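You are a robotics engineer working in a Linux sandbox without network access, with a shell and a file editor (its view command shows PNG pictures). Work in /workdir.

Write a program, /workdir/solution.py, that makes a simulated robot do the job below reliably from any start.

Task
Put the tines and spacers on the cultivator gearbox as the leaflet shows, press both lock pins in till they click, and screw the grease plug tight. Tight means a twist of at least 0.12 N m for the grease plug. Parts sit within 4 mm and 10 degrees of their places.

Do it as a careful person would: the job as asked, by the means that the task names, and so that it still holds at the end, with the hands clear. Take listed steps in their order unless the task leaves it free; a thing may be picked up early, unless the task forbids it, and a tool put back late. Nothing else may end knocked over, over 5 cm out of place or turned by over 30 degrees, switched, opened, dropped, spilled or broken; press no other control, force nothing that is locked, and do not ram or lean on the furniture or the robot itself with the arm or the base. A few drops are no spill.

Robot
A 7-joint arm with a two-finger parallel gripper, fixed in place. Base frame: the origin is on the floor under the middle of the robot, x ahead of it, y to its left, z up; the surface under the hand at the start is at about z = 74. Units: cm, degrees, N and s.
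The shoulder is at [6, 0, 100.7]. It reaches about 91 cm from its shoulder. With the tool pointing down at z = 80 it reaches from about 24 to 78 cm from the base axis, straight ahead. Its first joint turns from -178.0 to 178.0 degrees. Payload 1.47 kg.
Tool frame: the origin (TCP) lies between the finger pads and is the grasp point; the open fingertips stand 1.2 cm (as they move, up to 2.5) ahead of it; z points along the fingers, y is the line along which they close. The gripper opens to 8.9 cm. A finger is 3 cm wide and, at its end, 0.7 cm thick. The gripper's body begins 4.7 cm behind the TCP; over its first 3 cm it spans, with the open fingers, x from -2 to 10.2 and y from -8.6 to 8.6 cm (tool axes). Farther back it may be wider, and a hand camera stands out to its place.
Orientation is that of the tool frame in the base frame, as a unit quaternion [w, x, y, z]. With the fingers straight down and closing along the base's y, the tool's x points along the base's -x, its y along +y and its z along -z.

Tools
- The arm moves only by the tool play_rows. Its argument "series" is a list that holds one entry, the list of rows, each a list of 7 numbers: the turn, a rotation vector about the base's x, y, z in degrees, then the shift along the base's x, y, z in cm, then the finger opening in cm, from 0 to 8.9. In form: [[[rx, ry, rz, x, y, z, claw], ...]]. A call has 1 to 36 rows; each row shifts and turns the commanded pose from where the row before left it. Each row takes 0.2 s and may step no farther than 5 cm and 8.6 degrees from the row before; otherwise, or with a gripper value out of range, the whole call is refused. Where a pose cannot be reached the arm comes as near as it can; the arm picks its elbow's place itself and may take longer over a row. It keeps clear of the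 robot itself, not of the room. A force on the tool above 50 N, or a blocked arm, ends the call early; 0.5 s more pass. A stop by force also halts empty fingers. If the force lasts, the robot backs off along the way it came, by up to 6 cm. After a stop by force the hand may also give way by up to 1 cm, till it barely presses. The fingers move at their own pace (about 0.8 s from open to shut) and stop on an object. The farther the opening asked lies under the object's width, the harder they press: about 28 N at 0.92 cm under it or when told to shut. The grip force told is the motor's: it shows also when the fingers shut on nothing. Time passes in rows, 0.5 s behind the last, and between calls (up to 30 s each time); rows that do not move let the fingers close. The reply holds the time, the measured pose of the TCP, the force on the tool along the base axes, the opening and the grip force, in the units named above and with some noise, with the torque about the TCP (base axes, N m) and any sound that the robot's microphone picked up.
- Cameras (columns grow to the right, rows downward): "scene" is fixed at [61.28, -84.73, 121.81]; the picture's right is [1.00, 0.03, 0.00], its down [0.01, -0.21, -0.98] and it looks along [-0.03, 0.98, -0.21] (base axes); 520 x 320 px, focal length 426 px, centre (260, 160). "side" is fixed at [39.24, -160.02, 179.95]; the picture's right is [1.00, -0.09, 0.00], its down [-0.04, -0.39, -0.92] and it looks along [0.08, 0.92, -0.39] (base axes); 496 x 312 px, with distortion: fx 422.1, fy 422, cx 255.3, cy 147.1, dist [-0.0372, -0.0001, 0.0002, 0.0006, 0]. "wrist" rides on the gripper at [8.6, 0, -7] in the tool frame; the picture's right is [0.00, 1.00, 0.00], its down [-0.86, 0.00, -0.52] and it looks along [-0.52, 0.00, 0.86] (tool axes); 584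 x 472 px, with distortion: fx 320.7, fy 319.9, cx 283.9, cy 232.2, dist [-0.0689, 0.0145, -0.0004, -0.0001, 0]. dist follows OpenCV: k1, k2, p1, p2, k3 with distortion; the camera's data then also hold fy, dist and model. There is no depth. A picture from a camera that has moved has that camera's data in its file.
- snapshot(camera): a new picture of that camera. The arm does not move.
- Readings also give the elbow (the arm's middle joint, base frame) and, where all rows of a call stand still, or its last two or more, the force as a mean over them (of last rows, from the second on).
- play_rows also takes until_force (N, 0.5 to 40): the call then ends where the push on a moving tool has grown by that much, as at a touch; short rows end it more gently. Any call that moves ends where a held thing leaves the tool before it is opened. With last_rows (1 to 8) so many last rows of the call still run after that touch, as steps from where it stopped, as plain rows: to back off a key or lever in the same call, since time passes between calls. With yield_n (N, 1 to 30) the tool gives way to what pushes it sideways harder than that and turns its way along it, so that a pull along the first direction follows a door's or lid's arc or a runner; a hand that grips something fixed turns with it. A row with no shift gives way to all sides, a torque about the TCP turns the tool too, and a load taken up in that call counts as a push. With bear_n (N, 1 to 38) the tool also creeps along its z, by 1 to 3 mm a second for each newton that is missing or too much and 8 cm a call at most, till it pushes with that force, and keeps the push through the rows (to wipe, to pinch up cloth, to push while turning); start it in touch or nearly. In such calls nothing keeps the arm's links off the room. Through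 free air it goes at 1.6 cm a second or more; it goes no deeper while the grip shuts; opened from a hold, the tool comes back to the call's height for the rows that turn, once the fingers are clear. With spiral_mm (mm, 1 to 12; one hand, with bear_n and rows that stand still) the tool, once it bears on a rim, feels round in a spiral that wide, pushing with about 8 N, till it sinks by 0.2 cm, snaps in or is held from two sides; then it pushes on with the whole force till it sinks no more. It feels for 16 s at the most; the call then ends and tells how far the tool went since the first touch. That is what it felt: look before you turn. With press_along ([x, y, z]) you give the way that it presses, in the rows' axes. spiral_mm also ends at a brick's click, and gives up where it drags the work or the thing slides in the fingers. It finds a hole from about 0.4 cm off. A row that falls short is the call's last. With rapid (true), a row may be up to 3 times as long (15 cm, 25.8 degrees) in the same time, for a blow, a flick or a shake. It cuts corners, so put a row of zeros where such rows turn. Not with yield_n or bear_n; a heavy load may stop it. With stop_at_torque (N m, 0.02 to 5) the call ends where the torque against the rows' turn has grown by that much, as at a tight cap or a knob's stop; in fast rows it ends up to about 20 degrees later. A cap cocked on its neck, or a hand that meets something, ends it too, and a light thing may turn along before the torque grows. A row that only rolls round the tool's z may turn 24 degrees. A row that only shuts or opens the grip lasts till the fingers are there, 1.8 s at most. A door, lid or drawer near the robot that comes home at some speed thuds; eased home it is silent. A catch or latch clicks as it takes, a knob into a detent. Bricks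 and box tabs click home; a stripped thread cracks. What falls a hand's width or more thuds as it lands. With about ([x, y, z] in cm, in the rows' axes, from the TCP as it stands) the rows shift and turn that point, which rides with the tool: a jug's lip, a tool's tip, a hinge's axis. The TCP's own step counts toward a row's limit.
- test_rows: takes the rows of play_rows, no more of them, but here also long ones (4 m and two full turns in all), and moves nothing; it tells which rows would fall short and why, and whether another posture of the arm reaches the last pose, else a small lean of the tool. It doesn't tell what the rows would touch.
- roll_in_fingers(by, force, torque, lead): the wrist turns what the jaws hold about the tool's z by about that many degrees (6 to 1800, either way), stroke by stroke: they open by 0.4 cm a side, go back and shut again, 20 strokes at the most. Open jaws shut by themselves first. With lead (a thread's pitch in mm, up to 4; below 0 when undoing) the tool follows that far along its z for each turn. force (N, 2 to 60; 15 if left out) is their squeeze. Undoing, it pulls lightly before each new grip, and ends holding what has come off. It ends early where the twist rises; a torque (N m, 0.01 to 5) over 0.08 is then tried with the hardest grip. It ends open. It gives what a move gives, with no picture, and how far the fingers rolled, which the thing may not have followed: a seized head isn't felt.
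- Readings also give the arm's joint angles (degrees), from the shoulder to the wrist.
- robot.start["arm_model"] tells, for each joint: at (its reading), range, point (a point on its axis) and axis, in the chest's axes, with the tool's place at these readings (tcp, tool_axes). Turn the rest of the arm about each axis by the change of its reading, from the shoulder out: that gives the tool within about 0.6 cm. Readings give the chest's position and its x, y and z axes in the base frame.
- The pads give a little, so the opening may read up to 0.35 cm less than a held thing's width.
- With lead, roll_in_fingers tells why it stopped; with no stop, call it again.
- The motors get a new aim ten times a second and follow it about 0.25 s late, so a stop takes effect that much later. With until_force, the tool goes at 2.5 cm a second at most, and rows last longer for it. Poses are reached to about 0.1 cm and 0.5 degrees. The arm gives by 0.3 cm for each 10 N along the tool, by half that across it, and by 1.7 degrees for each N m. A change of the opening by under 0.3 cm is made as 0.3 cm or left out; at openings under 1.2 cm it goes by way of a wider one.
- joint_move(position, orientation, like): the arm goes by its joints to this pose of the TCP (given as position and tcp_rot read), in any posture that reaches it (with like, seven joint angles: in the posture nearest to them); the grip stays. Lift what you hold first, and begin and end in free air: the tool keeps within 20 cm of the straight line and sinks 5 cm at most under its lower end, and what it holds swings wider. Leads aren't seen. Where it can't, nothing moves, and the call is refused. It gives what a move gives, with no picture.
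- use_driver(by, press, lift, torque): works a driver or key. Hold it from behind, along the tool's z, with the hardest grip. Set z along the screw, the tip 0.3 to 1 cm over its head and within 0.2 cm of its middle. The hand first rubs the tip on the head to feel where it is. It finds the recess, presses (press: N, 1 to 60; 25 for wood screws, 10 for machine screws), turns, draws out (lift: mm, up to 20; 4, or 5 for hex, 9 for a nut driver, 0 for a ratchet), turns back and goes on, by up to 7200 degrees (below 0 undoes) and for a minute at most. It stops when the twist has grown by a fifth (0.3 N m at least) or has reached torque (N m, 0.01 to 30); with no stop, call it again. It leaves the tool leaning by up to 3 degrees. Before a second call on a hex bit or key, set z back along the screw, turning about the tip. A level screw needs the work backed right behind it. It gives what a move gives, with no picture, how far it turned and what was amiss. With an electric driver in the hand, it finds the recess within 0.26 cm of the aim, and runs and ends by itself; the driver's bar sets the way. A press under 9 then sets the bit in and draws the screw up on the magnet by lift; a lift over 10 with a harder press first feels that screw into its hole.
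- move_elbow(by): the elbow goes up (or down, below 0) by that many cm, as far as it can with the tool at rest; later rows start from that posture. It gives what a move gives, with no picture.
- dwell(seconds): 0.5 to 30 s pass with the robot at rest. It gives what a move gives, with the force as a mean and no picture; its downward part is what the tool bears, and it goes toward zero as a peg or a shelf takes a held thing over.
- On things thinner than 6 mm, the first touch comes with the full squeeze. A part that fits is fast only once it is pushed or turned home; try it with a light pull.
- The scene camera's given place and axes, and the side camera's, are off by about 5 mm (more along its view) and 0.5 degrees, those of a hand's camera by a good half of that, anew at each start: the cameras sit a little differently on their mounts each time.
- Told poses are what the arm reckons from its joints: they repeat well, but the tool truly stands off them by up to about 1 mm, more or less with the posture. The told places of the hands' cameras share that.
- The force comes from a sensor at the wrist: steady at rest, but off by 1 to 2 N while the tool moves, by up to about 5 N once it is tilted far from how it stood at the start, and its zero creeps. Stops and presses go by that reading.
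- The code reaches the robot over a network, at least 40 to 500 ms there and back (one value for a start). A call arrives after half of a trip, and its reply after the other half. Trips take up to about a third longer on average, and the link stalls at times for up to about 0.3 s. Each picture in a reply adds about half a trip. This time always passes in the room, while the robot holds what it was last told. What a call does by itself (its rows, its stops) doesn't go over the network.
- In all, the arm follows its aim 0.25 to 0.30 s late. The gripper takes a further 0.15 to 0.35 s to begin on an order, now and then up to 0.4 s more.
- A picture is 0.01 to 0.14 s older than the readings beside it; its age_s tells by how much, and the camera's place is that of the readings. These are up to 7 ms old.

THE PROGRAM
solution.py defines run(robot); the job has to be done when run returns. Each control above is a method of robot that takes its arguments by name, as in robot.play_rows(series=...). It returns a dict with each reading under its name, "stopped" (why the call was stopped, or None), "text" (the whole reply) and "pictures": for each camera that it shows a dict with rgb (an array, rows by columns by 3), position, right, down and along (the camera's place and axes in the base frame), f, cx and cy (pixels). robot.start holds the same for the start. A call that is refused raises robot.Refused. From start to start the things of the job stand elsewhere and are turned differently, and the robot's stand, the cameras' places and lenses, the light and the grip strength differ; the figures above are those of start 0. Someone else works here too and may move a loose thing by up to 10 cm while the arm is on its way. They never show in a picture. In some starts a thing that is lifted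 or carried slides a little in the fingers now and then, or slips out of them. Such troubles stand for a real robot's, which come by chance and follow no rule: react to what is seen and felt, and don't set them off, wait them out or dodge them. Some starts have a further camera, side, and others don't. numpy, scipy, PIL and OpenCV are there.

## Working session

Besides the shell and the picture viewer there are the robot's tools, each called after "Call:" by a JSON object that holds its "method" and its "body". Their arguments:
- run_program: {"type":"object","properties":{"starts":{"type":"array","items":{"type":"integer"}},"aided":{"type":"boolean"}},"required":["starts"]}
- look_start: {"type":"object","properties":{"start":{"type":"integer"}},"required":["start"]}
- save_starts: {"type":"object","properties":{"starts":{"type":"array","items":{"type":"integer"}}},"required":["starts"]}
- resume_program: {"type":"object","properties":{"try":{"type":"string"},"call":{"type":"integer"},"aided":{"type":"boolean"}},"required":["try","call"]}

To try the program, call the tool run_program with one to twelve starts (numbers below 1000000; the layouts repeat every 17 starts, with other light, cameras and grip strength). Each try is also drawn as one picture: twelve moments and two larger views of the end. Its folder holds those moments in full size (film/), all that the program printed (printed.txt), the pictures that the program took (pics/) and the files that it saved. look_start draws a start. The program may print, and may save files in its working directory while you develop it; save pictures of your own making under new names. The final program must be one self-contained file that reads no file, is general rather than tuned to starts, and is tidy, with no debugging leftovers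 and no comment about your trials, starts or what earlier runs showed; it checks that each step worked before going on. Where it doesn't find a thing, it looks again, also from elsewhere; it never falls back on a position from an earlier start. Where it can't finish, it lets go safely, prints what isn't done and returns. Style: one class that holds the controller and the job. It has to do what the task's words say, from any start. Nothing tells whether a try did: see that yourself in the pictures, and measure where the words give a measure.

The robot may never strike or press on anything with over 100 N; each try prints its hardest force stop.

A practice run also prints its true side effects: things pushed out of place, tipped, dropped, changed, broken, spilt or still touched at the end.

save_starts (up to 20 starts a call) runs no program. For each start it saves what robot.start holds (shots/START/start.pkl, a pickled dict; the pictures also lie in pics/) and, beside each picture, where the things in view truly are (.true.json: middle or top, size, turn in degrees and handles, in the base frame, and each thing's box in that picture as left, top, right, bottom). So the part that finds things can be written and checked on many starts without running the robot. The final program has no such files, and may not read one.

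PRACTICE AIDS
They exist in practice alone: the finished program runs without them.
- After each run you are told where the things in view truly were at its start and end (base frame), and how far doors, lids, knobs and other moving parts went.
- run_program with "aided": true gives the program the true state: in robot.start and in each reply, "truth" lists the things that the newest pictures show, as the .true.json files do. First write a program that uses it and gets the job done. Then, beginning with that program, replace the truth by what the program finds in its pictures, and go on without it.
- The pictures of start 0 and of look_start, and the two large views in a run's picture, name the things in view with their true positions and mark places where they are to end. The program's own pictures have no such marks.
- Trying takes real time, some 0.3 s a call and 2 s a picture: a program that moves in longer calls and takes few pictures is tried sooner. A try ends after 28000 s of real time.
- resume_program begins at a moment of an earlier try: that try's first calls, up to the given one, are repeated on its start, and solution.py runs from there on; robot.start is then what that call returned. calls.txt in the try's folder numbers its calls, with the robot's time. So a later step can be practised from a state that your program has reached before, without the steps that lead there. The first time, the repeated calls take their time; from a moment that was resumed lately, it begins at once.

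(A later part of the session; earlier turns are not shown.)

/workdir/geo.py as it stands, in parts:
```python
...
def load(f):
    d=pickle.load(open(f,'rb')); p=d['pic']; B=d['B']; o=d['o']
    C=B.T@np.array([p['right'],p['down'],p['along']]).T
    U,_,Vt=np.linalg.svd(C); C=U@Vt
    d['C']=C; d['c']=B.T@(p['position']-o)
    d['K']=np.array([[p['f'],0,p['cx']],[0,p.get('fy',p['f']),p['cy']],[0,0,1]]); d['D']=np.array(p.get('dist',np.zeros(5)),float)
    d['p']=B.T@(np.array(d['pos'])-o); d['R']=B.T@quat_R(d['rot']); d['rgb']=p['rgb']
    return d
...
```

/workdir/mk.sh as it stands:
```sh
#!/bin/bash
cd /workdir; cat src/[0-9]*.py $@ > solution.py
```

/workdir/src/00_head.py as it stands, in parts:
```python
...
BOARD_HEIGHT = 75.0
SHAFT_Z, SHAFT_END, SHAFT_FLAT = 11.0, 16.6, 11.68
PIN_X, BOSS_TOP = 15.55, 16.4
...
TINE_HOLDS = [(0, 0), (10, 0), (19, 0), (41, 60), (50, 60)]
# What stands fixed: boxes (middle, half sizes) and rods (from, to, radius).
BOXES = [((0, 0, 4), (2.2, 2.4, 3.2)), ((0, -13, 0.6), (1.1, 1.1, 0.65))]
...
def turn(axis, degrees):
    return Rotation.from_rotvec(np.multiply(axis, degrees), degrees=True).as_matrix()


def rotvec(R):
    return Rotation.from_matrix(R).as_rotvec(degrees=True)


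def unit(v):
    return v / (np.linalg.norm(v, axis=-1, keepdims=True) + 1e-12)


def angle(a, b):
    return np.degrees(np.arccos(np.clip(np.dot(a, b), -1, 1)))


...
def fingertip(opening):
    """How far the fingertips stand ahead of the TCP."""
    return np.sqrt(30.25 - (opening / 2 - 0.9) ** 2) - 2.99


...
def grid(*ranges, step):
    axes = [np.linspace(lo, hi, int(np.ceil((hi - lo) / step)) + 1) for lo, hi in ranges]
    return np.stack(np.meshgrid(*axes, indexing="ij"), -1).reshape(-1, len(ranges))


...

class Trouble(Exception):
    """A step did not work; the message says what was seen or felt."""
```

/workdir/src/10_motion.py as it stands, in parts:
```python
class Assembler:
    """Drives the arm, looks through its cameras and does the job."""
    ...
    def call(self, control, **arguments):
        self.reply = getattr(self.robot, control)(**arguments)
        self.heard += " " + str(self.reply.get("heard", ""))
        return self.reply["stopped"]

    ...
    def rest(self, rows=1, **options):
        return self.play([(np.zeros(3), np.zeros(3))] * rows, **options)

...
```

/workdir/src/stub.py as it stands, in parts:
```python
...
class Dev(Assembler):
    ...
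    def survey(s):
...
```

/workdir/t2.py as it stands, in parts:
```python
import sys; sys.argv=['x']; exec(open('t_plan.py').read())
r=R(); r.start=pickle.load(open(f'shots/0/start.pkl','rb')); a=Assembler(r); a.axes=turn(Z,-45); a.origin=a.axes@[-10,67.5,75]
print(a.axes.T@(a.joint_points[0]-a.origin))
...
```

View /workdir/v/a.png

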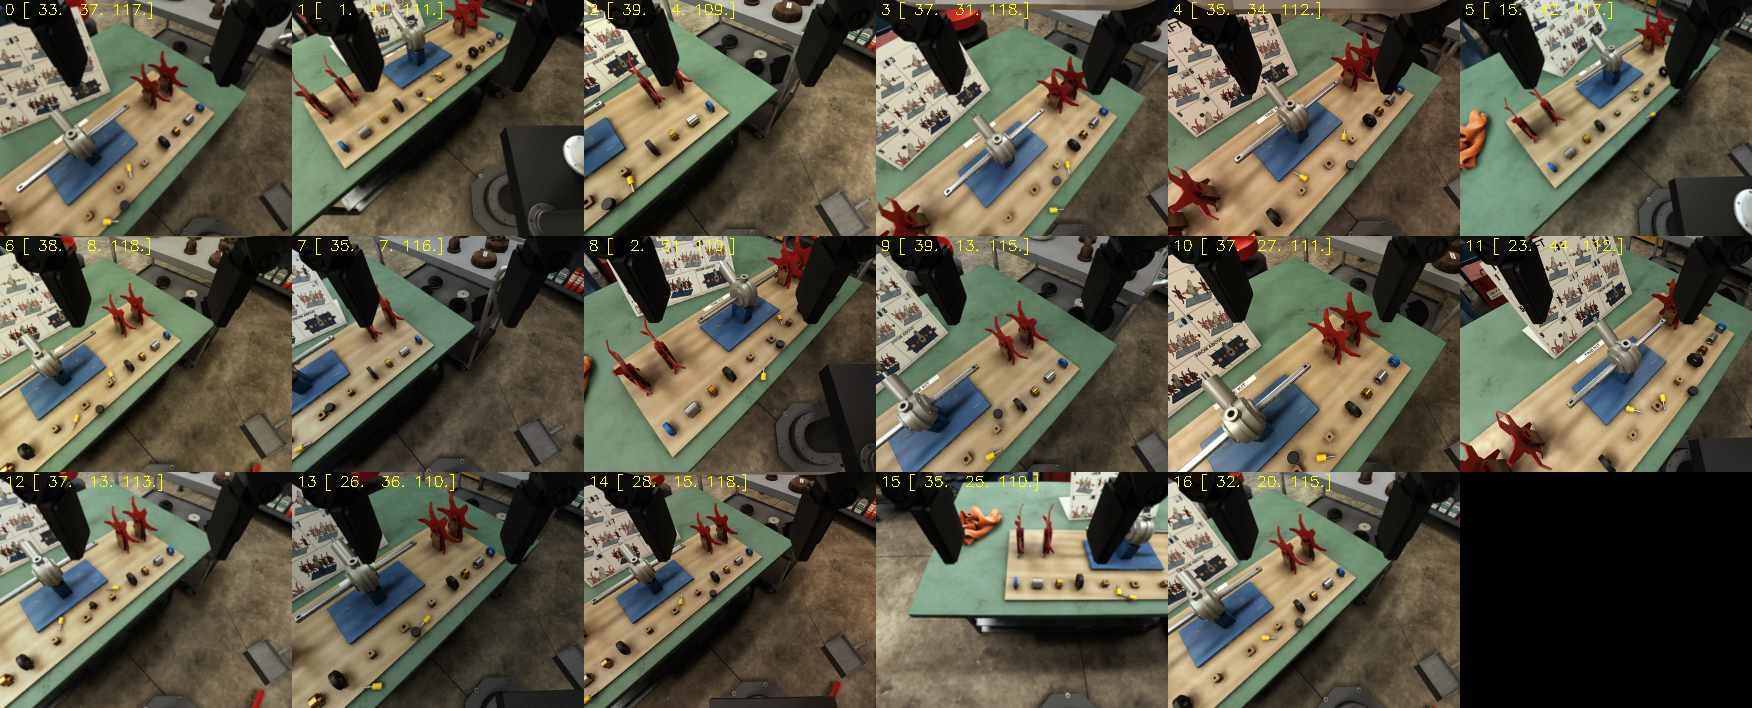

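```bash
cd /workdir && cat > src/20_vision.py <<'EOF'
    # ---------------------------------------------------------------- pictures

    def look(self):
        self.rest()
        self.call("snapshot", camera="wrist")
        return self.new_view(self.reply)

    def new_view(self, reply):
        """The wrist picture of a reply, free of distortion, and the pixels that the hand hides in it."""
        picture = reply["pictures"]["wrist"]
        K = np.array([[picture["f"], 0, picture["cx"]], [0, picture.get("fy", picture["f"]), picture["cy"]], [0, 0, 1]])
        view = SimpleNamespace(rgb=cv2.undistort(picture["rgb"].astype(np.float32), K, np.array(picture.get("dist", np.zeros(5)))),
                               focal=K.diagonal()[:2], centre=K[:2, 2], position=np.array(picture["position"]),
                               axes=Rotation.from_matrix(np.column_stack([picture[k] for k in ("right", "down", "along")])).as_matrix())
        view.hand = np.zeros(view.rgb.shape[:2], np.uint8)
        position, R = self.pose
        for piece in finger_pieces(reply["width"]):
            fill(view.hand, self.project(view, position + piece @ R.T))
        return view

    def camera(self, view):
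        """The camera's pose in the board frame, corrected for how it sits on its mount."""
        return (self.axes.T @ (view.position + view.axes @ self.mount[:3] - self.origin),
                self.axes.T @ view.axes @ turn(self.mount[3:], 1))

    def project(self, view, points):
        position, R = self.camera(view)
        local = (points - position) @ R
        return local[..., :2] / np.maximum(local[..., 2:], 0.5) * view.focal + view.centre

    def on_level(self, view, pixels, height):
        position, R = self.camera(view)
        rays = np.insert((pixels - view.centre) / view.focal, 2, 1, axis=-1) @ R.T
        return position + rays * (height - position[2]) / np.minimum(rays[..., 2:], -1e-3)

    def sample(self, view, image, points, outside=0):
        """The image's values at a two-dimensional array of points."""
        pixels = self.project(view, points).astype(np.float32)
        return cv2.remap(image, pixels, None, cv2.INTER_LINEAR, borderValue=outside)

    # ---------------------------------------------------------------- finding the board

    def match_plate(self, view, reach, step, turns):
        """Move the board frame to where the gearbox's blue foot plate fits best; returns how well it does."""
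        red, green, blue = cv2.split(cv2.GaussianBlur(view.rgb, (0, 0), 1) + 4)
        vote = np.clip(np.minimum(blue / green - 1.05, blue / red - 1.1) * 12, -1, 1) * (view.hand == 0)
        level = lambda half: np.dstack([*np.meshgrid(*[np.arange(-half, half + 0.01, step)] * 2), np.ones([round(2 * half / step) + 1] * 2)])
        votes, best = self.sample(view, vote.astype(np.float32), level(reach + 20)), (-np.inf,)
        for degrees in turns:
            x, y, _ = cv2.split(abs(level(20) @ turn(Z, degrees)))
            out = np.maximum(x - 13, y - 7)
            inside, around = (out < 0) & (out > -3) & (x > 4), (out > 0) & (out < 3) & (x > 4)
            scores = cv2.matchTemplate(votes, np.float32(inside / inside.sum() - around / around.sum()), cv2.TM_CCORR)
            _, score, _, corner = cv2.minMaxLoc(scores)
            best = max(best, (score / 2, degrees, corner))
        score, degrees, corner = best
        self.origin = self.origin + self.axes @ np.r_[np.multiply(corner, step) - reach, 0]
        self.axes = self.axes @ turn(Z, degrees)
        if self.axes[:, 1] @ (self.origin - self.joint_points[0]) < 0:
            self.axes = self.axes @ turn(Z, 180)
        return score

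    def find_hole(self, view, middle, half, search):
        """The pixel in the middle of a dark hole in a level face, or None. Unequal halves make it a slot."""
        res, rim = 0.04, 0.3
        grey = view.rgb.mean(2)
        steps = np.arange(-round((max(half) + rim) / res), round((max(half) + rim) / res) + 1) * res
        wide = np.arange(-round(search / res) - len(steps) // 2, round(search / res) + len(steps) // 2 + 1) * res
        patch = middle + np.dstack([*np.meshgrid(wide, wide), np.zeros([len(wide)] * 2)])
        if angle(unit(self.camera(view)[0] - middle), Z) > 44 or self.sample(view, view.hand, patch, 1).mean() > 0.2:
            return None
        slot = half[0] != half[1]
        outline = lambda x, y: np.maximum(abs(x) / half[0], abs(y) / half[1]) if slot else np.hypot(x, y) / half[0]
        size = outline(*np.meshgrid(steps, steps))
        scores = cv2.matchTemplate(self.sample(view, grey, patch), cv2.GaussianBlur(np.float32(size > 1), (0, 0), 1.2),
                                   cv2.TM_CCOEFF_NORMED, mask=np.float32(size < 1 + rim / max(half)))
        _, score, _, (column, row) = cv2.minMaxLoc(np.nan_to_num(scores, posinf=0, neginf=0))
        found = patch[row + len(steps) // 2, column + len(steps) // 2]
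        t, across = np.arange(32) * np.pi / 16, np.linspace(-0.2, 0.2, 41)
        rays = np.column_stack([np.cos(t), np.sin(t), 0 * t])
        terms = np.column_stack([rays[:, :2], np.ones(32), np.cos(2 * t)])
        for _ in range(3):
            profile = self.sample(view, grey, found + rays[:, None] * (1 / outline(*rays.T[:2])[:, None] + across)[..., None])
            rise = np.maximum(np.gradient(cv2.GaussianBlur(profile, (9, 1), 2), axis=1), 0) ** 3
            offsets = rise @ across / (rise.sum(1) + 1e-9)
            shift = np.linalg.lstsq(terms, offsets, rcond=None)[0]
            found = found + (*shift[:2], 0)
        return self.project(view, found) if score > 0.75 and np.std(offsets - terms @ shift) < 0.04 else None

    def calibrate(self, views):
        """Fit the board's pose and the camera's mount to the holes in the views; returns the sightings that agree."""
        start = np.r_[self.origin, rotvec(self.axes)[2], np.zeros(6)]
        leeway = np.array([2, 2, 0.1, 2, 0.3, 0.3, 0.3, 0.4, 0.4, 0.4])
        start[2] = BOARD_HEIGHT

        def misses(x):
            self.origin, self.axes, self.mount = x[:3], turn(Z, x[3]), x[4:]
            apart = [(self.project(view, hole) - pixel) / view.focal * np.linalg.norm(hole - self.camera(view)[0])
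                     for view, hole, pixel in seen]
            return np.r_[np.ravel(apart) / 0.03, (x - start) / leeway]

        for search in (1.0, 0.4):
            seen = [(view, np.array(hole), self.find_hole(view, np.array(hole), half, search)) for view in views for hole, half in HOLES
                    if half[0] == half[1] or abs(unit(self.camera(view)[0] - hole)[0]) < 0.3]
            seen = [sighting for sighting in seen if sighting[2] is not None]
            errors = misses(least_squares(misses, np.r_[self.origin, rotvec(self.axes)[2], self.mount], loss="cauchy").x)
        self.errs = errors[:-10].reshape(-1, 2) * 0.3; self.seen = seen
        return int((np.hypot(*errors[:-10].reshape(-1, 2).T) < 2.5).sum())

EOF
python - <<'EOF'
import re
s=open('/workdir/src/00_head.py').read()
s=s.replace('''# What stands fixed:''','''# Holes that mark the board's place: middle and half sizes.
HOLES = [((x, 0, SHAFT_FLAT), (0.39, 0.275)) for x in (PIN_X, -PIN_X)] + [((x, -13, 2.35), (0.3, 0.3)) for x in (10, -10)]
HOLES += [((0, 0, 16.35), (0.55, 0.55)), ((0, -13, 1.25), (0.54, 0.54))]
# What stands fixed:''')
s=s.replace('''class Trouble''','''def finger_pieces(opening):
    """The fingers, their links and the palm as convex pieces in the tool frame."""
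    half, tip = opening / 2, fingertip(opening)
    pad = [(x, y, tip - back) for x in (-1.5, 1.5) for y, back in ((half, 0), (half + 0.7, 0), (half, 5), (half + 1.6, 3.2))]
    link = [(x, y, z) for x in (-1.9, 1.9) for y, z in ((half + 0.3, tip - 3.6), (half + 2.4, tip - 3.6), (half + 4.2, tip - 5.6), (6, -7), (1, -7))]
    palm = grid((-2.2, 2.2), (-6, 6), (-8, -6.3), step=20)
    return [np.multiply(piece, (1, side, 1)) for piece in (pad, link) for side in (1, -1)] + [palm]


def fill(mask, pixels, value=1):
    """Paint the convex hull of the pixels."""
    cv2.fillConvexPoly(mask, cv2.convexHull(np.int32(np.clip(pixels, -4000, 4000) * 16)), value, cv2.LINE_8, 4)


class Trouble''')
open('/workdir/src/00_head.py','w').write(s)
EOF
cat > dev.py <<'EOF'
import os,sys,glob,pickle,time,json
os.chdir('/workdir')
exec(''.join(open(f).read() for f in sorted(glob.glob('src/[0-9]*.py'))))
np.set_printoptions(suppress=True,linewidth=200,precision=2)
START=pickle.load(open('shots/0/start.pkl','rb'))
def blank(start=None):
    return Assembler(SimpleNamespace(start=start or START))
def reply_of(d):
    p=d['origin']+d['axes']@d['pose'][0]; x,y,z,w=Rotation.from_matrix(d['axes']@d['pose'][1]).as_quat()
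    return dict(position=p,tcp_rot=[w,x,y,z],width=d['width'],pictures=dict(wrist=d['pic']))
def view_of(a,f):
    d=pickle.load(open(f,'rb')); a.reply=reply_of(d); v=a.new_view(a.reply); v.d=d; v.f=f; return v
def show(ims,cols,out='v/a.png',sc=1):
    ims=[cv2.resize(np.clip(i,0,255).astype(np.uint8),None,fx=sc,fy=sc,interpolation=cv2.INTER_AREA if sc<1 else cv2.INTER_CUBIC) for i in ims]
    H=max(i.shape[0] for i in ims);W=max(i.shape[1] for i in ims)
    ims=[cv2.copyMakeBorder(i,0,H-i.shape[0]+2,0,W-i.shape[1]+2,0) for i in ims]
    while len(ims)%cols: ims.append(ims[0]*0)
    cv2.imwrite(out,np.vstack([np.hstack(ims[i:i+cols]) for i in range(0,len(ims),cols)])[:,:,::-1])
def outline(im,mask,col=(0,255,0)):
    im=im.copy(); im[cv2.morphologyEx(np.uint8(mask>0),cv2.MORPH_GRADIENT,np.ones((2,2)))>0]=col; return im
EOF
cat > t_cal.py <<'EOF'
from dev import *
for st in sorted(glob.glob('shots/*/start.pkl'),key=lambda f:int(f.split('/')[1])):
    s=pickle.load(open(st,'rb')); a=blank(s); t=time.time(); v=a.new_view(s)
    a.origin[:2]=s['position'][:2]
    sc=a.match_plate(v,70,1.0,range(0,180,5))
    print(st,'%.2f'%sc,a.origin,rotvec(a.axes)[2].round(1),(a.axes.T@a.origin).round(1),'%.1fs'%(time.time()-t))
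for r in sorted(glob.glob('runs/015_*')+glob.glob('runs/016_*')):
    a=blank(); fs=sorted(glob.glob(r+'/*survey.pkl')); d=pickle.load(open(fs[0],'rb')); a.origin=d['origin']+(2,-1.5,0); a.axes=d['axes']@turn(Z,4)
    vs=[view_of(a,f) for f in fs]; t=time.time()
    s1=a.match_plate(vs[0],20,0.5,range(-30,31,3)); s2=a.match_plate(vs[0],1,0.125,np.arange(-3,3.1,0.5)); e=d['axes'].T@(a.origin-d['origin']); y=rotvec(a.axes@d['axes'].T)[2]
    n=a.calibrate(vs)
    print(r,'%.2f %.2f'%(s1,s2),e[:2],'%.1f'%y,'|',n,len(a.seen),d['axes'].T@(a.origin-d['origin']),'%.2f'%rotvec(a.axes@d['axes'].T)[2],a.mount,'rms %.2f'%np.sqrt((a.errs**2).mean()),'%.1fs'%(time.time()-t))
    pickle.dump((a.origin,a.axes,a.mount),open(r+'/cal.p','wb'))
EOF
python t_cal.py
```

```text
shots/0/start.pkl 0.87 [39.39 54.12 75.  ] -45.0 [-10.4  66.1  75. ] 0.0s
shots/1/start.pkl 0.80 [43.72 50.33 75.  ] -45.0 [-4.7 66.5 75. ] 0.0s
shots/2/start.pkl 0.41 [40.92 47.36 75.  ] -45.0 [-4.6 62.4 75. ] 0.0s
shots/3/start.pkl 0.74 [43.46 37.78 75.  ] -45.0 [ 4.  57.4 75. ] 0.0s
shots/4/start.pkl 0.72 [46.96 40.3  75.  ] -45.0 [ 4.7 61.7 75. ] 0.0s
shots/5/start.pkl 0.79 [54.19 40.55 75.  ] -45.0 [ 9.6 67.  75. ] 0.0s
shots/6/start.pkl 0.89 [51.35 37.02 75.  ] -45.0 [10.1 62.5 75. ] 0.0s
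shots/7/start.pkl 0.45 [44.08 52.25 75.  ] -50.0 [-11.7  67.4  75. ] 0.0s
shots/8/start.pkl 0.76 [33.71 47.77 75.  ] -45.0 [-9.9 57.6 75. ] 0.0s
shots/9/start.pkl 0.56 [36.87 36.36 75.  ] -45.0 [ 0.4 51.8 75. ] 0.0s
shots/10/start.pkl 0.47 [33.41 41.26 75.  ] -45.0 [-5.6 52.8 75. ] 0.0s
shots/11/start.pkl 0.70 [33.67 40.72 75.  ] -45.0 [-5.  52.6 75. ] 0.0s
shots/12/start.pkl 0.90 [54.7  40.62 75.  ] -45.0 [10.  67.4 75. ] 0.0s
shots/13/start.pkl 0.93 [40.23 54.55 75.  ] -45.0 [-10.1  67.   75. ] 0.0s
shots/14/start.pkl 0.87 [51.37 43.94 75.  ] -45.0 [ 5.3 67.4 75. ] 0.0s
shots/15/start.pkl 0.57 [ 66.42 -10.26  75.  ] -90.0 [10.3 66.4 75. ] 0.0s
shots/16/start.pkl 0.91 [40.86 47.72 75.  ] -45.0 [-4.9 62.6 75. ] 0.0s
shots/17/start.pkl 0.63 [40.02 54.25 75.  ] -45.0 [-10.1  66.7  75. ] 0.0s
shots/18/start.pkl 0.75 [44.55 51.6  75.  ] -45.0 [-5. 68. 75.] 0.0s
shots/19/start.pkl 0.48 [40.51 47.48 75.  ] -45.0 [-4.9 62.2 75. ] 0.0s
shots/20/start.pkl 0.79 [43.35 37.17 75.  ] -45.0 [ 4.4 56.9 75. ] 0.0s
shots/24/start.pkl 0.48 [43.96 50.67 75.  ] -45.0 [-4.7 66.9 75. ] 0.0s
shots/26/start.pkl 0.78 [36.99 37.78 75.  ] -45.0 [-0.6 52.9 75. ] 0.0s
shots/27/start.pkl 0.46 [33.36 41.67 75.  ] -45.0 [-5.9 53.1 75. ] 0.0s
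shots/29/start.pkl 0.76 [55.13 41.16 75.  ] -45.0 [ 9.9 68.1 75. ] 0.0s
shots/32/start.pkl 0.72 [ 67.76 -10.37  75.  ] -90.0 [10.4 67.8 75. ] 0.0s
shots/34/start.pkl 0.52 [40.33 54.9  75.  ] -45.0 [-10.3  67.3  75. ] 0.0s
shots/41/start.pkl 0.91 [43.86 50.63 75.  ] -45.0 [-4.8 66.8 75. ] 0.0s
shots/46/start.pkl 0.80 [53.37 40.42 75.  ] -45.0 [ 9.2 66.3 75. ] 0.0s
shots/100/start.pkl 0.78 [ 66.79 -10.45  75.  ] -90.0 [10.4 66.8 75. ] 0.0s
shots/1000/start.pkl 0.82 [50.86 44.51 75.  ] -45.0 [ 4.5 67.4 75. ] 0.0s
shots/5003/start.pkl 0.65 [54.77 40.32 75.  ] -45.0 [10.2 67.2 75. ] 0.0s
shots/77777/start.pkl 0.66 [39.9  47.97 75.  ] -45.0 [-5.7 62.1 75. ] 0.0s
runs/015_start18 0.85 0.87 [0.11 0.06] 1.0 | 20 21 [-0.04  0.13  0.  ] 0.05 [-0.13  0.14 -0.03  0.19 -0.01  0.11] rms 0.21 0.5s
runs/015_start20 0.90 0.92 [0.11 0.18] 1.0 | 19 19 [-0.04 -0.02 -0.01] -0.04 [-0.09  0.19 -0.06  0.03 -0.1  -0.  ] rms 0.21 0.6s
runs/015_start21 0.86 0.91 [ 0.14 -0.07] 1.0 | 16 17 [ 0.13 -0.01  0.02] -0.07 [ 0.01  0.04  0.28  0.25 -0.1   0.36] rms 0.30 0.7s
runs/015_start22 0.81 0.83 [0.11 0.18] 1.0 | 16 19 [-0.12  0.17 -0.01] 0.06 [-0.07  0.08 -0.98 -0.11 -0.06 -0.29] rms 0.35 0.6s
runs/015_start23 0.83 0.86 [-0.02  0.05] 1.0 | 17 18 [0.06 0.12 0.01] -0.07 [-0.1  -0.24 -0.17 -0.18  0.25 -0.19] rms 0.25 0.5s
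runs/015_start24 0.83 0.88 [-0.26 -0.1 ] 1.0 | 17 19 [ 0.14  0.06 -0.01] -0.06 [ 0.24 -0.1  -0.29 -0.07  0.2   0.09] rms 0.26 0.6s
runs/015_start25 0.86 0.88 [-0.02  0.05] 1.0 | 15 15 [0.04 0.   0.03] 0.00 [ 0.21 -0.14  0.22 -0.17 -0.1  -0.02] rms 0.18 0.5s
runs/015_start28 0.67 0.67 [-0.26  0.04] 1.0 | 17 17 [ 0.06 -0.02  0.  ] -0.03 [ 0.42 -0.03  0.08 -0.12  0.1   0.07] rms 0.22 0.5s
runs/015_start29 0.89 0.90 [0.48 0.21] 1.0 | 18 20 [0.08 0.1  0.01] -0.05 [-0.37  0.04  0.05 -0.01 -0.01  0.02] rms 0.29 0.6s
runs/015_start30 0.85 0.90 [ 0.23 -0.04] -0.0 | 15 20 [-0.04  0.19  0.02] 0.26 [-0.34 -0.01  0.26  0.31  0.14 -0.33] rms 0.45 0.7s
runs/015_start32 0.88 0.90 [ 0.15 -0.22] -0.0 | 16 16 [ 0.14 -0.    0.03] -0.02 [ 0.16 -0.14  0.33  0.18 -0.13 -0.16] rms 0.23 0.5s
runs/015_start33 0.84 0.87 [-0.02  0.05] 1.0 | 17 18 [-0.03  0.06  0.  ] 0.10 [-0.    0.04  0.    0.1  -0.11 -0.26] rms 0.27 0.5s
runs/016_start10 0.85 0.89 [ 0.23 -0.04] 1.0 | 15 15 [0.02 0.11 0.03] 0.06 [-0.38 -0.31  0.32 -0.2   0.18  0.09] rms 0.23 0.5s
runs/016_start11 0.86 0.90 [-0.39 -0.1 ] -0.0 | 15 15 [-0.12 -0.01  0.03] 0.07 [ 0.23 -0.14  0.36 -0.04  0.09 -0.11] rms 0.18 0.5s
runs/016_start15 0.89 0.91 [0.14 0.03] 1.0 | 18 18 [ 0.09 -0.1   0.02] -0.09 [ 0.03  0.23  0.48  0.24 -0.16  0.14] rms 0.20 0.5s
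runs/016_start2 0.83 0.86 [-0.36 -0.23] 1.0 | 17 17 [0.08 0.13 0.  ] -0.11 [ 0.16 -0.34 -0.01 -0.04  0.26 -0.16] rms 0.21 0.5s
runs/016_start3 0.84 0.88 [0.23 0.06] 1.0 | 18 19 [-0.12 -0.06 -0.02] -0.01 [-0.06  0.26 -0.19  0.16 -0.29 -0.05] rms 0.27 0.5s
runs/016_start5 0.88 0.90 [0.36 0.09] 1.0 | 16 18 [-0.01 -0.05  0.02] -0.04 [-0.42  0.01  0.19 -0.03  0.11  0.16] rms 0.38 0.6s
runs/016_start6 0.78 0.81 [0.32 0.46] 1.0 | 21 21 [0.11 0.15 0.02] -0.06 [ 0.04 -0.1  -0.   -0.48 -0.23  0.06] rms 0.20 0.6s
runs/016_start8 0.87 0.89 [0.48 0.21] 1.0 | 15 15 [0.05 0.02 0.02] 0.05 [ 0.05 -0.12  0.85 -0.22 -0.48 -0.2 ] rms 0.18 0.5s
```

```bash
cd /workdir && python - <<'EOF'
s=open('src/20_vision.py').read()
s=s.replace("(out < 0) & (out > -3) & (x > 4), (out > 0) & (out < 3) & (x > 4)","(out < 0.01) & (out > -3) & (x > 4), (out > 0.01) & (out < 3) & (x > 4)")
s=s.replace("[2, 2, 0.1, 2, 0.3, 0.3, 0.3, 0.4, 0.4, 0.4]","[2, 2, 0.1, 2, 0.3, 0.3, 0.6, 0.4, 0.4, 0.4]")
open('src/20_vision.py','w').write(s)
EOF
cat > t_cal2.py <<'EOF'
from dev import *
rows=[];A=[]
for r in sorted(glob.glob('runs/015_*')+glob.glob('runs/016_*')):
    a=blank(); fs=sorted(glob.glob(r+'/*survey.pkl')); d=pickle.load(open(fs[0],'rb')); a.origin=d['origin']+(2,-1.5,0); a.axes=d['axes']@turn(Z,4)
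    vs=[view_of(a,f) for f in fs]
    a.match_plate(vs[0],20,0.5,range(-30,31,3)); a.match_plate(vs[0],1,0.125,np.arange(-3,3.1,0.5)); y=rotvec(a.axes@d['axes'].T)[2]
    n=a.calibrate(vs); A.append(a); pickle.dump((a.origin,a.axes,a.mount),open(r+'/cal.p','wb'))
    for v,h,px in a.seen:
        e=a.on_level(v,px,h[2])-h; rows.append((vs.index(v) if False else [k for k,w in enumerate(vs) if w is v][0] if len(vs)==5 else -1,[i for i,H in enumerate(HOLES) if np.allclose(H[0],h)][0],*e[:2]))
    print('%.1f'%y,end=' ')
rows=np.array(rows); print()
for v in range(5):
    print(v,' | '.join('%d n%2d %s±%s'%(h,m.sum(),(np.median(rows[m,2:],0)*10).round(1),(rows[m,2:].std(0)*10).round(1)) for h in range(6) for m in [(rows[:,0]==v)&(rows[:,1]==h)] if m.any()))
def res(x):
    L=x[:18].reshape(6,3); out=[]
    for a,y in zip(A,x[18:].reshape(-1,10)):
        a.origin,a.axes,a.mount=y[:3],turn(Z,y[3]),y[4:]
        for v,h,px in a.seen:
            i=[i for i,H in enumerate(HOLES) if np.allclose(H[0],h)][0]
            out.append((a.project(v,L[i])-px)/v.focal*np.linalg.norm(h-a.camera(v)[0])/0.03)
        out.append(np.r_[(y[2]-75)/0.03,y[4:]/[.3,.3,.6,.4,.4,.4]])
    out.append((L-np.array([h[0] for h in HOLES])).ravel()/0.2)
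    return np.concatenate(out)
A=A[::2]
x0=np.r_[np.array([h[0] for h in HOLES]).ravel(),np.ravel([np.r_[a.origin,rotvec(a.axes)[2],a.mount] for a in A])]
r=least_squares(res,x0,loss='soft_l1',max_nfev=12); print(r.x[:18].reshape(6,3).round(3).tolist(),np.sqrt((r.fun**2).mean())*0.3)
EOF
python t_cal2.py
```

```text
0.5 -0.0 0.5 0.5 -0.0 -0.0 -0.0 -1.0 -0.0 -0.0 -0.0 -0.0 -0.0 -0.0 -0.0 -0.5 -0.0 -0.0 -0.0 -0.0 
0 2 n20 [-0.2  0.1]±[0.2 0.1] | 3 n20 [0. 0.]±[0.1 0.2] | 4 n20 [-0.1 -0. ]±[0.2 0.2] | 5 n20 [-0.1 -0.1]±[0.1 0.1]
1 1 n12 [0.2 0.2]±[0.3 0.1] | 2 n20 [-0. -0.]±[0.2 0.1] | 3 n20 [-0.1 -0. ]±[0.2 0.2] | 4 n20 [0.2 0.1]±[0.2 0.1] | 5 n 6 [-0.2 -0.1]±[0.2 0.1]
2 1 n20 [ 0.1 -0.2]±[0.2 0.2] | 2 n12 [-0.1 -0. ]±[0.4 0.2] | 3 n20 [ 0.1 -0. ]±[0.1 0.1] | 5 n 8 [0.  0.1]±[0.2 0.1]
3 0 n14 [-0.1  0. ]±[0.2 0.1] | 2 n20 [0.1 0. ]±[0.2 0.1] | 3 n20 [ 0.2 -0. ]±[0.2 0.1] | 4 n20 [-0.   0.1]±[0.2 0.1] | 5 n 6 [ 0.1 -0. ]±[0.2 0.1]
4 0 n20 [-0.2 -0.4]±[0.3 0.3] | 2 n20 [ 0. -0.]±[0.2 0.3] | 3 n13 [-0.1 -0. ]±[0.4 0.3] | 5 n 6 [-0.1 -0. ]±[0.1 0.1]
[[15.521, 0.017, 11.733], [-15.533, 0.049, 11.562], [10.01, -12.998, 2.44], [-9.99, -13.033, 2.44], [-0.004, -0.005, 16.482], [-0.003, -13.014, 1.347]] 0.17007235516746352
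```

```bash
cd /workdir && sed -i 's/((x, -13, 2.35), (0.3, 0.3))/((x, -13, 2.4), (0.3, 0.3))/; s/((0, 0, 16.35), (0.55, 0.55)), ((0, -13, 1.25), (0.54, 0.54))/((0, 0, BOSS_TOP), (0.55, 0.55)), ((0, -13, 1.3), (0.54, 0.54))/; s/SHAFT_FLAT = 11.0, 16.6, 11.68/SHAFT_FLAT = 11.0, 16.6, 11.7/' src/00_head.py && python t_cal2.py | tail -6 && cat >> dev.py <<'EOF'
def calibrated(run):
    a=blank(); a.origin,a.axes,a.mount=pickle.load(open(run+'/cal.p','rb')); return a
def truth(a,v):
    out=[]
    for k,c,ax,t in v.d['truth']:
        out.append((k,a.axes.T@(np.array(t['centre'])-a.origin),a.axes.T@v.d['axes']@ax))
    return out
EOF
cat > t1.py <<'EOF'
from dev import *
ims=[]
for r,f,c in (('runs/016_start3','066*',(12.55,0,10.9)),('runs/016_start3','070*',(-12.55,0,10.9)),('runs/016_start3','005*',(-27.35,2.4,7.65)),('runs/015_start18','001*',(27.35,2.4,7.65)),('runs/016_start3','043*',(7.15,0,10.9)),('runs/016_start3','032*',(36.35,2.4,7.65))):
    a=calibrated(r); v=view_of(a,glob.glob(r+'/'+f)[0])
    s=np.arange(-10,10.01,1/30); yy,zz=np.meshgrid(s,-s)
    im=a.sample(v,v.rgb,np.array(c)+np.dstack([0*yy,yy,zz])); im=np.clip(im*1.6,0,255)
    for rr in (1.35,3.9,6.2,8.5): cv2.circle(im,(300,300),int(rr*30),(0,255,0),1)
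    for k in range(12): cv2.line(im,(300,300),(int(300+300*np.cos(k*np.pi/6)),int(300+300*np.sin(k*np.pi/6))),(0,200,255),1)
    ims.append(im)
show(ims,3)
EOF
python t1.py
```

```text
0 2 n20 [-0.1  0.1]±[0.2 0.1] | 3 n20 [0. 0.]±[0.1 0.2] | 4 n20 [-0.1 -0. ]±[0.1 0.2] | 5 n20 [-0.1 -0.1]±[0.1 0.1]
1 1 n10 [0.2 0.3]±[0.3 0.1] | 2 n20 [-0.1 -0. ]±[0.2 0.1] | 3 n20 [-0.1 -0. ]±[0.3 0.2] | 4 n20 [0.2 0.1]±[0.2 0.1] | 5 n 6 [-0.2 -0.1]±[0.3 0.1]
2 1 n20 [ 0.1 -0.1]±[0.2 0.2] | 2 n12 [-0.1 -0. ]±[0.4 0.1] | 3 n20 [ 0.1 -0.1]±[0.1 0.1] | 5 n 8 [0.  0.1]±[0.2 0.1]
3 0 n13 [-0.1  0.1]±[0.1 0.2] | 2 n20 [0.1 0. ]±[0.2 0.1] | 3 n20 [ 0.2 -0. ]±[0.3 0.1] | 4 n20 [-0.   0.1]±[0.2 0.1] | 5 n 6 [ 0.1 -0. ]±[0.2 0.1]
4 0 n20 [-0.2 -0.2]±[0.3 0.2] | 2 n20 [ 0. -0.]±[0.2 0.3] | 3 n13 [-0. -0.]±[0.4 0.3] | 5 n 6 [-0.1 -0. ]±[0.1 0.1]
[[15.52, 0.018, 11.759], [-15.531, 0.049, 11.585], [10.01, -12.999, 2.469], [-9.991, -13.033, 2.468], [-0.005, -0.005, 16.511], [-0.003, -13.014, 1.375]] 0.16856937917567275
```

View /workdir/v/a.png

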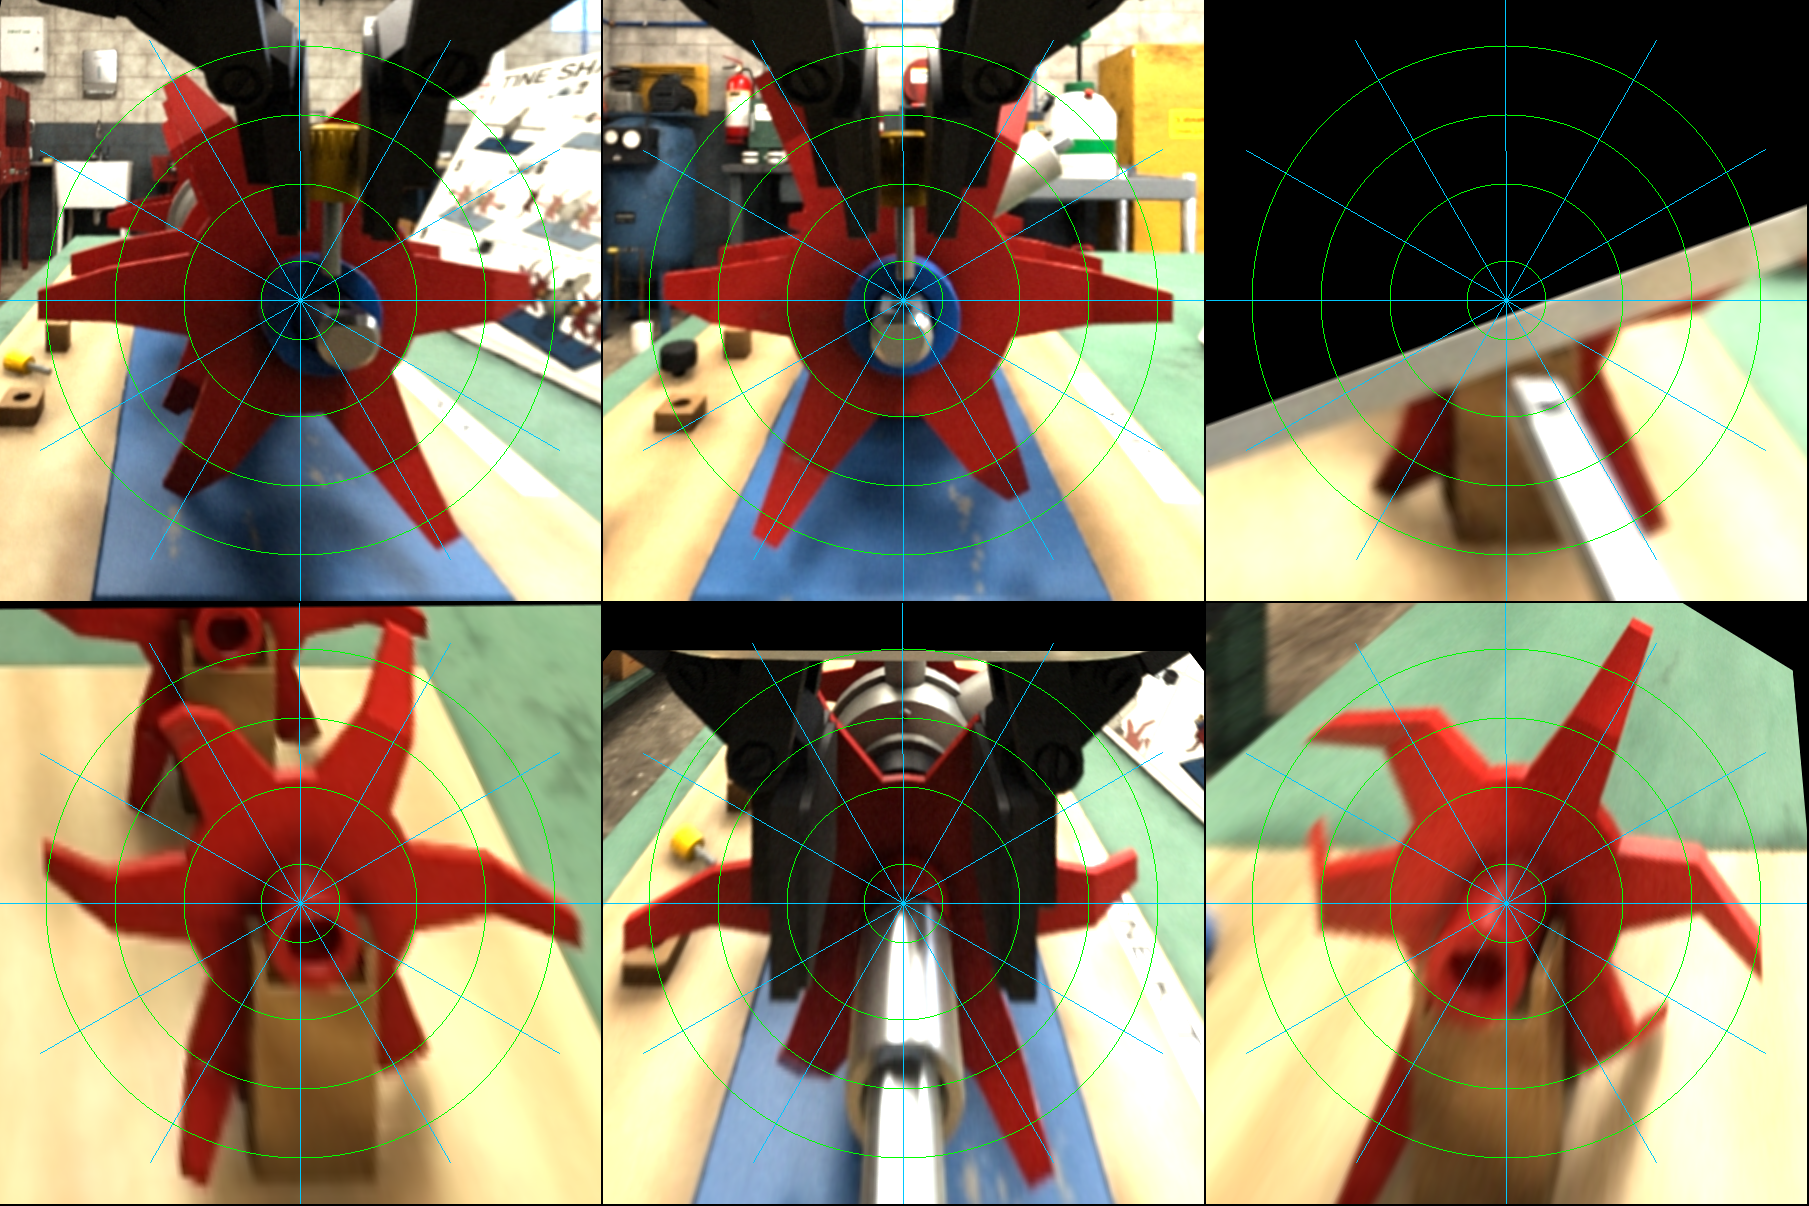

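```bash
cd /workdir && cat > t2.py <<'EOF'
from dev import *
import matplotlib; matplotlib.use('Agg'); import matplotlib.pyplot as plt
EOF
python t2.py 2>&1 | tail -1
cat > t2.py <<'EOF'
from dev import *
G=grid((-40,40),(-17,13),(0,0),step=0.7); G=G[(abs(G[:,0])>14)|(abs(G[:,1])>8)][None]
for r in ('runs/016_start3','runs/016_start15','runs/016_start6','runs/015_start28'):
    a=calibrated(r); out=[]
    for f in sorted(glob.glob(r+'/0*.pkl'))[::3]:
        v=view_of(a,f); ok=a.sample(v,v.hand,G,1)[0]==0; c=a.sample(v,v.rgb,G)[0][ok]
        if len(c)>50: out.append('%s:%d,%.2f,%.2f'%(f.split('/')[-1][:3],np.median(c[:,1]),np.median(c[:,0]/(c[:,1]+1)),np.median(c[:,2]/(c[:,1]+1))))
    print(r,' '.join(out))
a=calibrated('runs/016_start3'); show([outline(v.rgb,v.hand)[::-1,::-1] for f in ('001','016','018','032','034','066') for v in [view_of(a,glob.glob('runs/016_start3/'+f+'*pkl')[0])]],3)
EOF
python t2.py
```

```text
ModuleNotFoundError: No module named 'matplotlib'
runs/016_start3 001:176,1.15,0.74 004:175,1.14,0.74 007:141,1.15,0.72 010:152,1.15,0.72 013:139,1.16,0.71 016:161,1.15,0.73 019:155,1.15,0.72 022:163,1.16,0.71 025:153,1.15,0.73 028:152,1.17,0.70 031:155,1.15,0.71 034:130,1.17,0.69 037:132,1.17,0.69 040:144,1.14,0.74 043:132,1.15,0.74 046:147,1.17,0.70 049:133,1.18,0.69 052:159,1.17,0.69 055:152,1.16,0.71 058:101,1.24,0.69 061:141,1.16,0.70 064:163,1.15,0.72 067:32,1.34,0.72 070:28,1.21,0.69 073:145,1.16,0.70
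runs/016_start15 001:183,1.11,0.78 004:171,1.12,0.77 007:156,1.15,0.71 010:147,1.14,0.73 013:131,1.15,0.72 016:163,1.13,0.75 019:156,1.13,0.75 022:159,1.13,0.75 025:168,1.12,0.77 028:158,1.14,0.74 031:171,1.12,0.75 034:166,1.13,0.76 037:156,1.15,0.72 040:164,1.12,0.76 043:147,1.13,0.77 046:178,1.14,0.74 049:180,1.12,0.77 052:165,1.14,0.74 055:155,1.13,0.75 058:184,1.11,0.78
runs/016_start6 001:189,1.12,0.71 004:175,1.12,0.70 007:150,1.16,0.66 010:149,1.16,0.66 013:136,1.18,0.63 016:154,1.16,0.67 019:147,1.16,0.67 022:160,1.14,0.68 025:146,1.16,0.65 028:156,1.14,0.67 031:164,1.13,0.69 034:144,1.17,0.65 037:156,1.16,0.66 040:168,1.13,0.69 043:157,1.17,0.66 046:170,1.13,0.70 049:153,1.16,0.66 052:138,1.15,0.68 055:160,1.15,0.68 058:163,1.16,0.66 061:163,1.14,0.69 064:37,2.61,0.62 067:126,1.22,0.62 070:172,1.14,0.70
runs/015_start28 001:126,1.45,0.61 004:133,1.45,0.61
```

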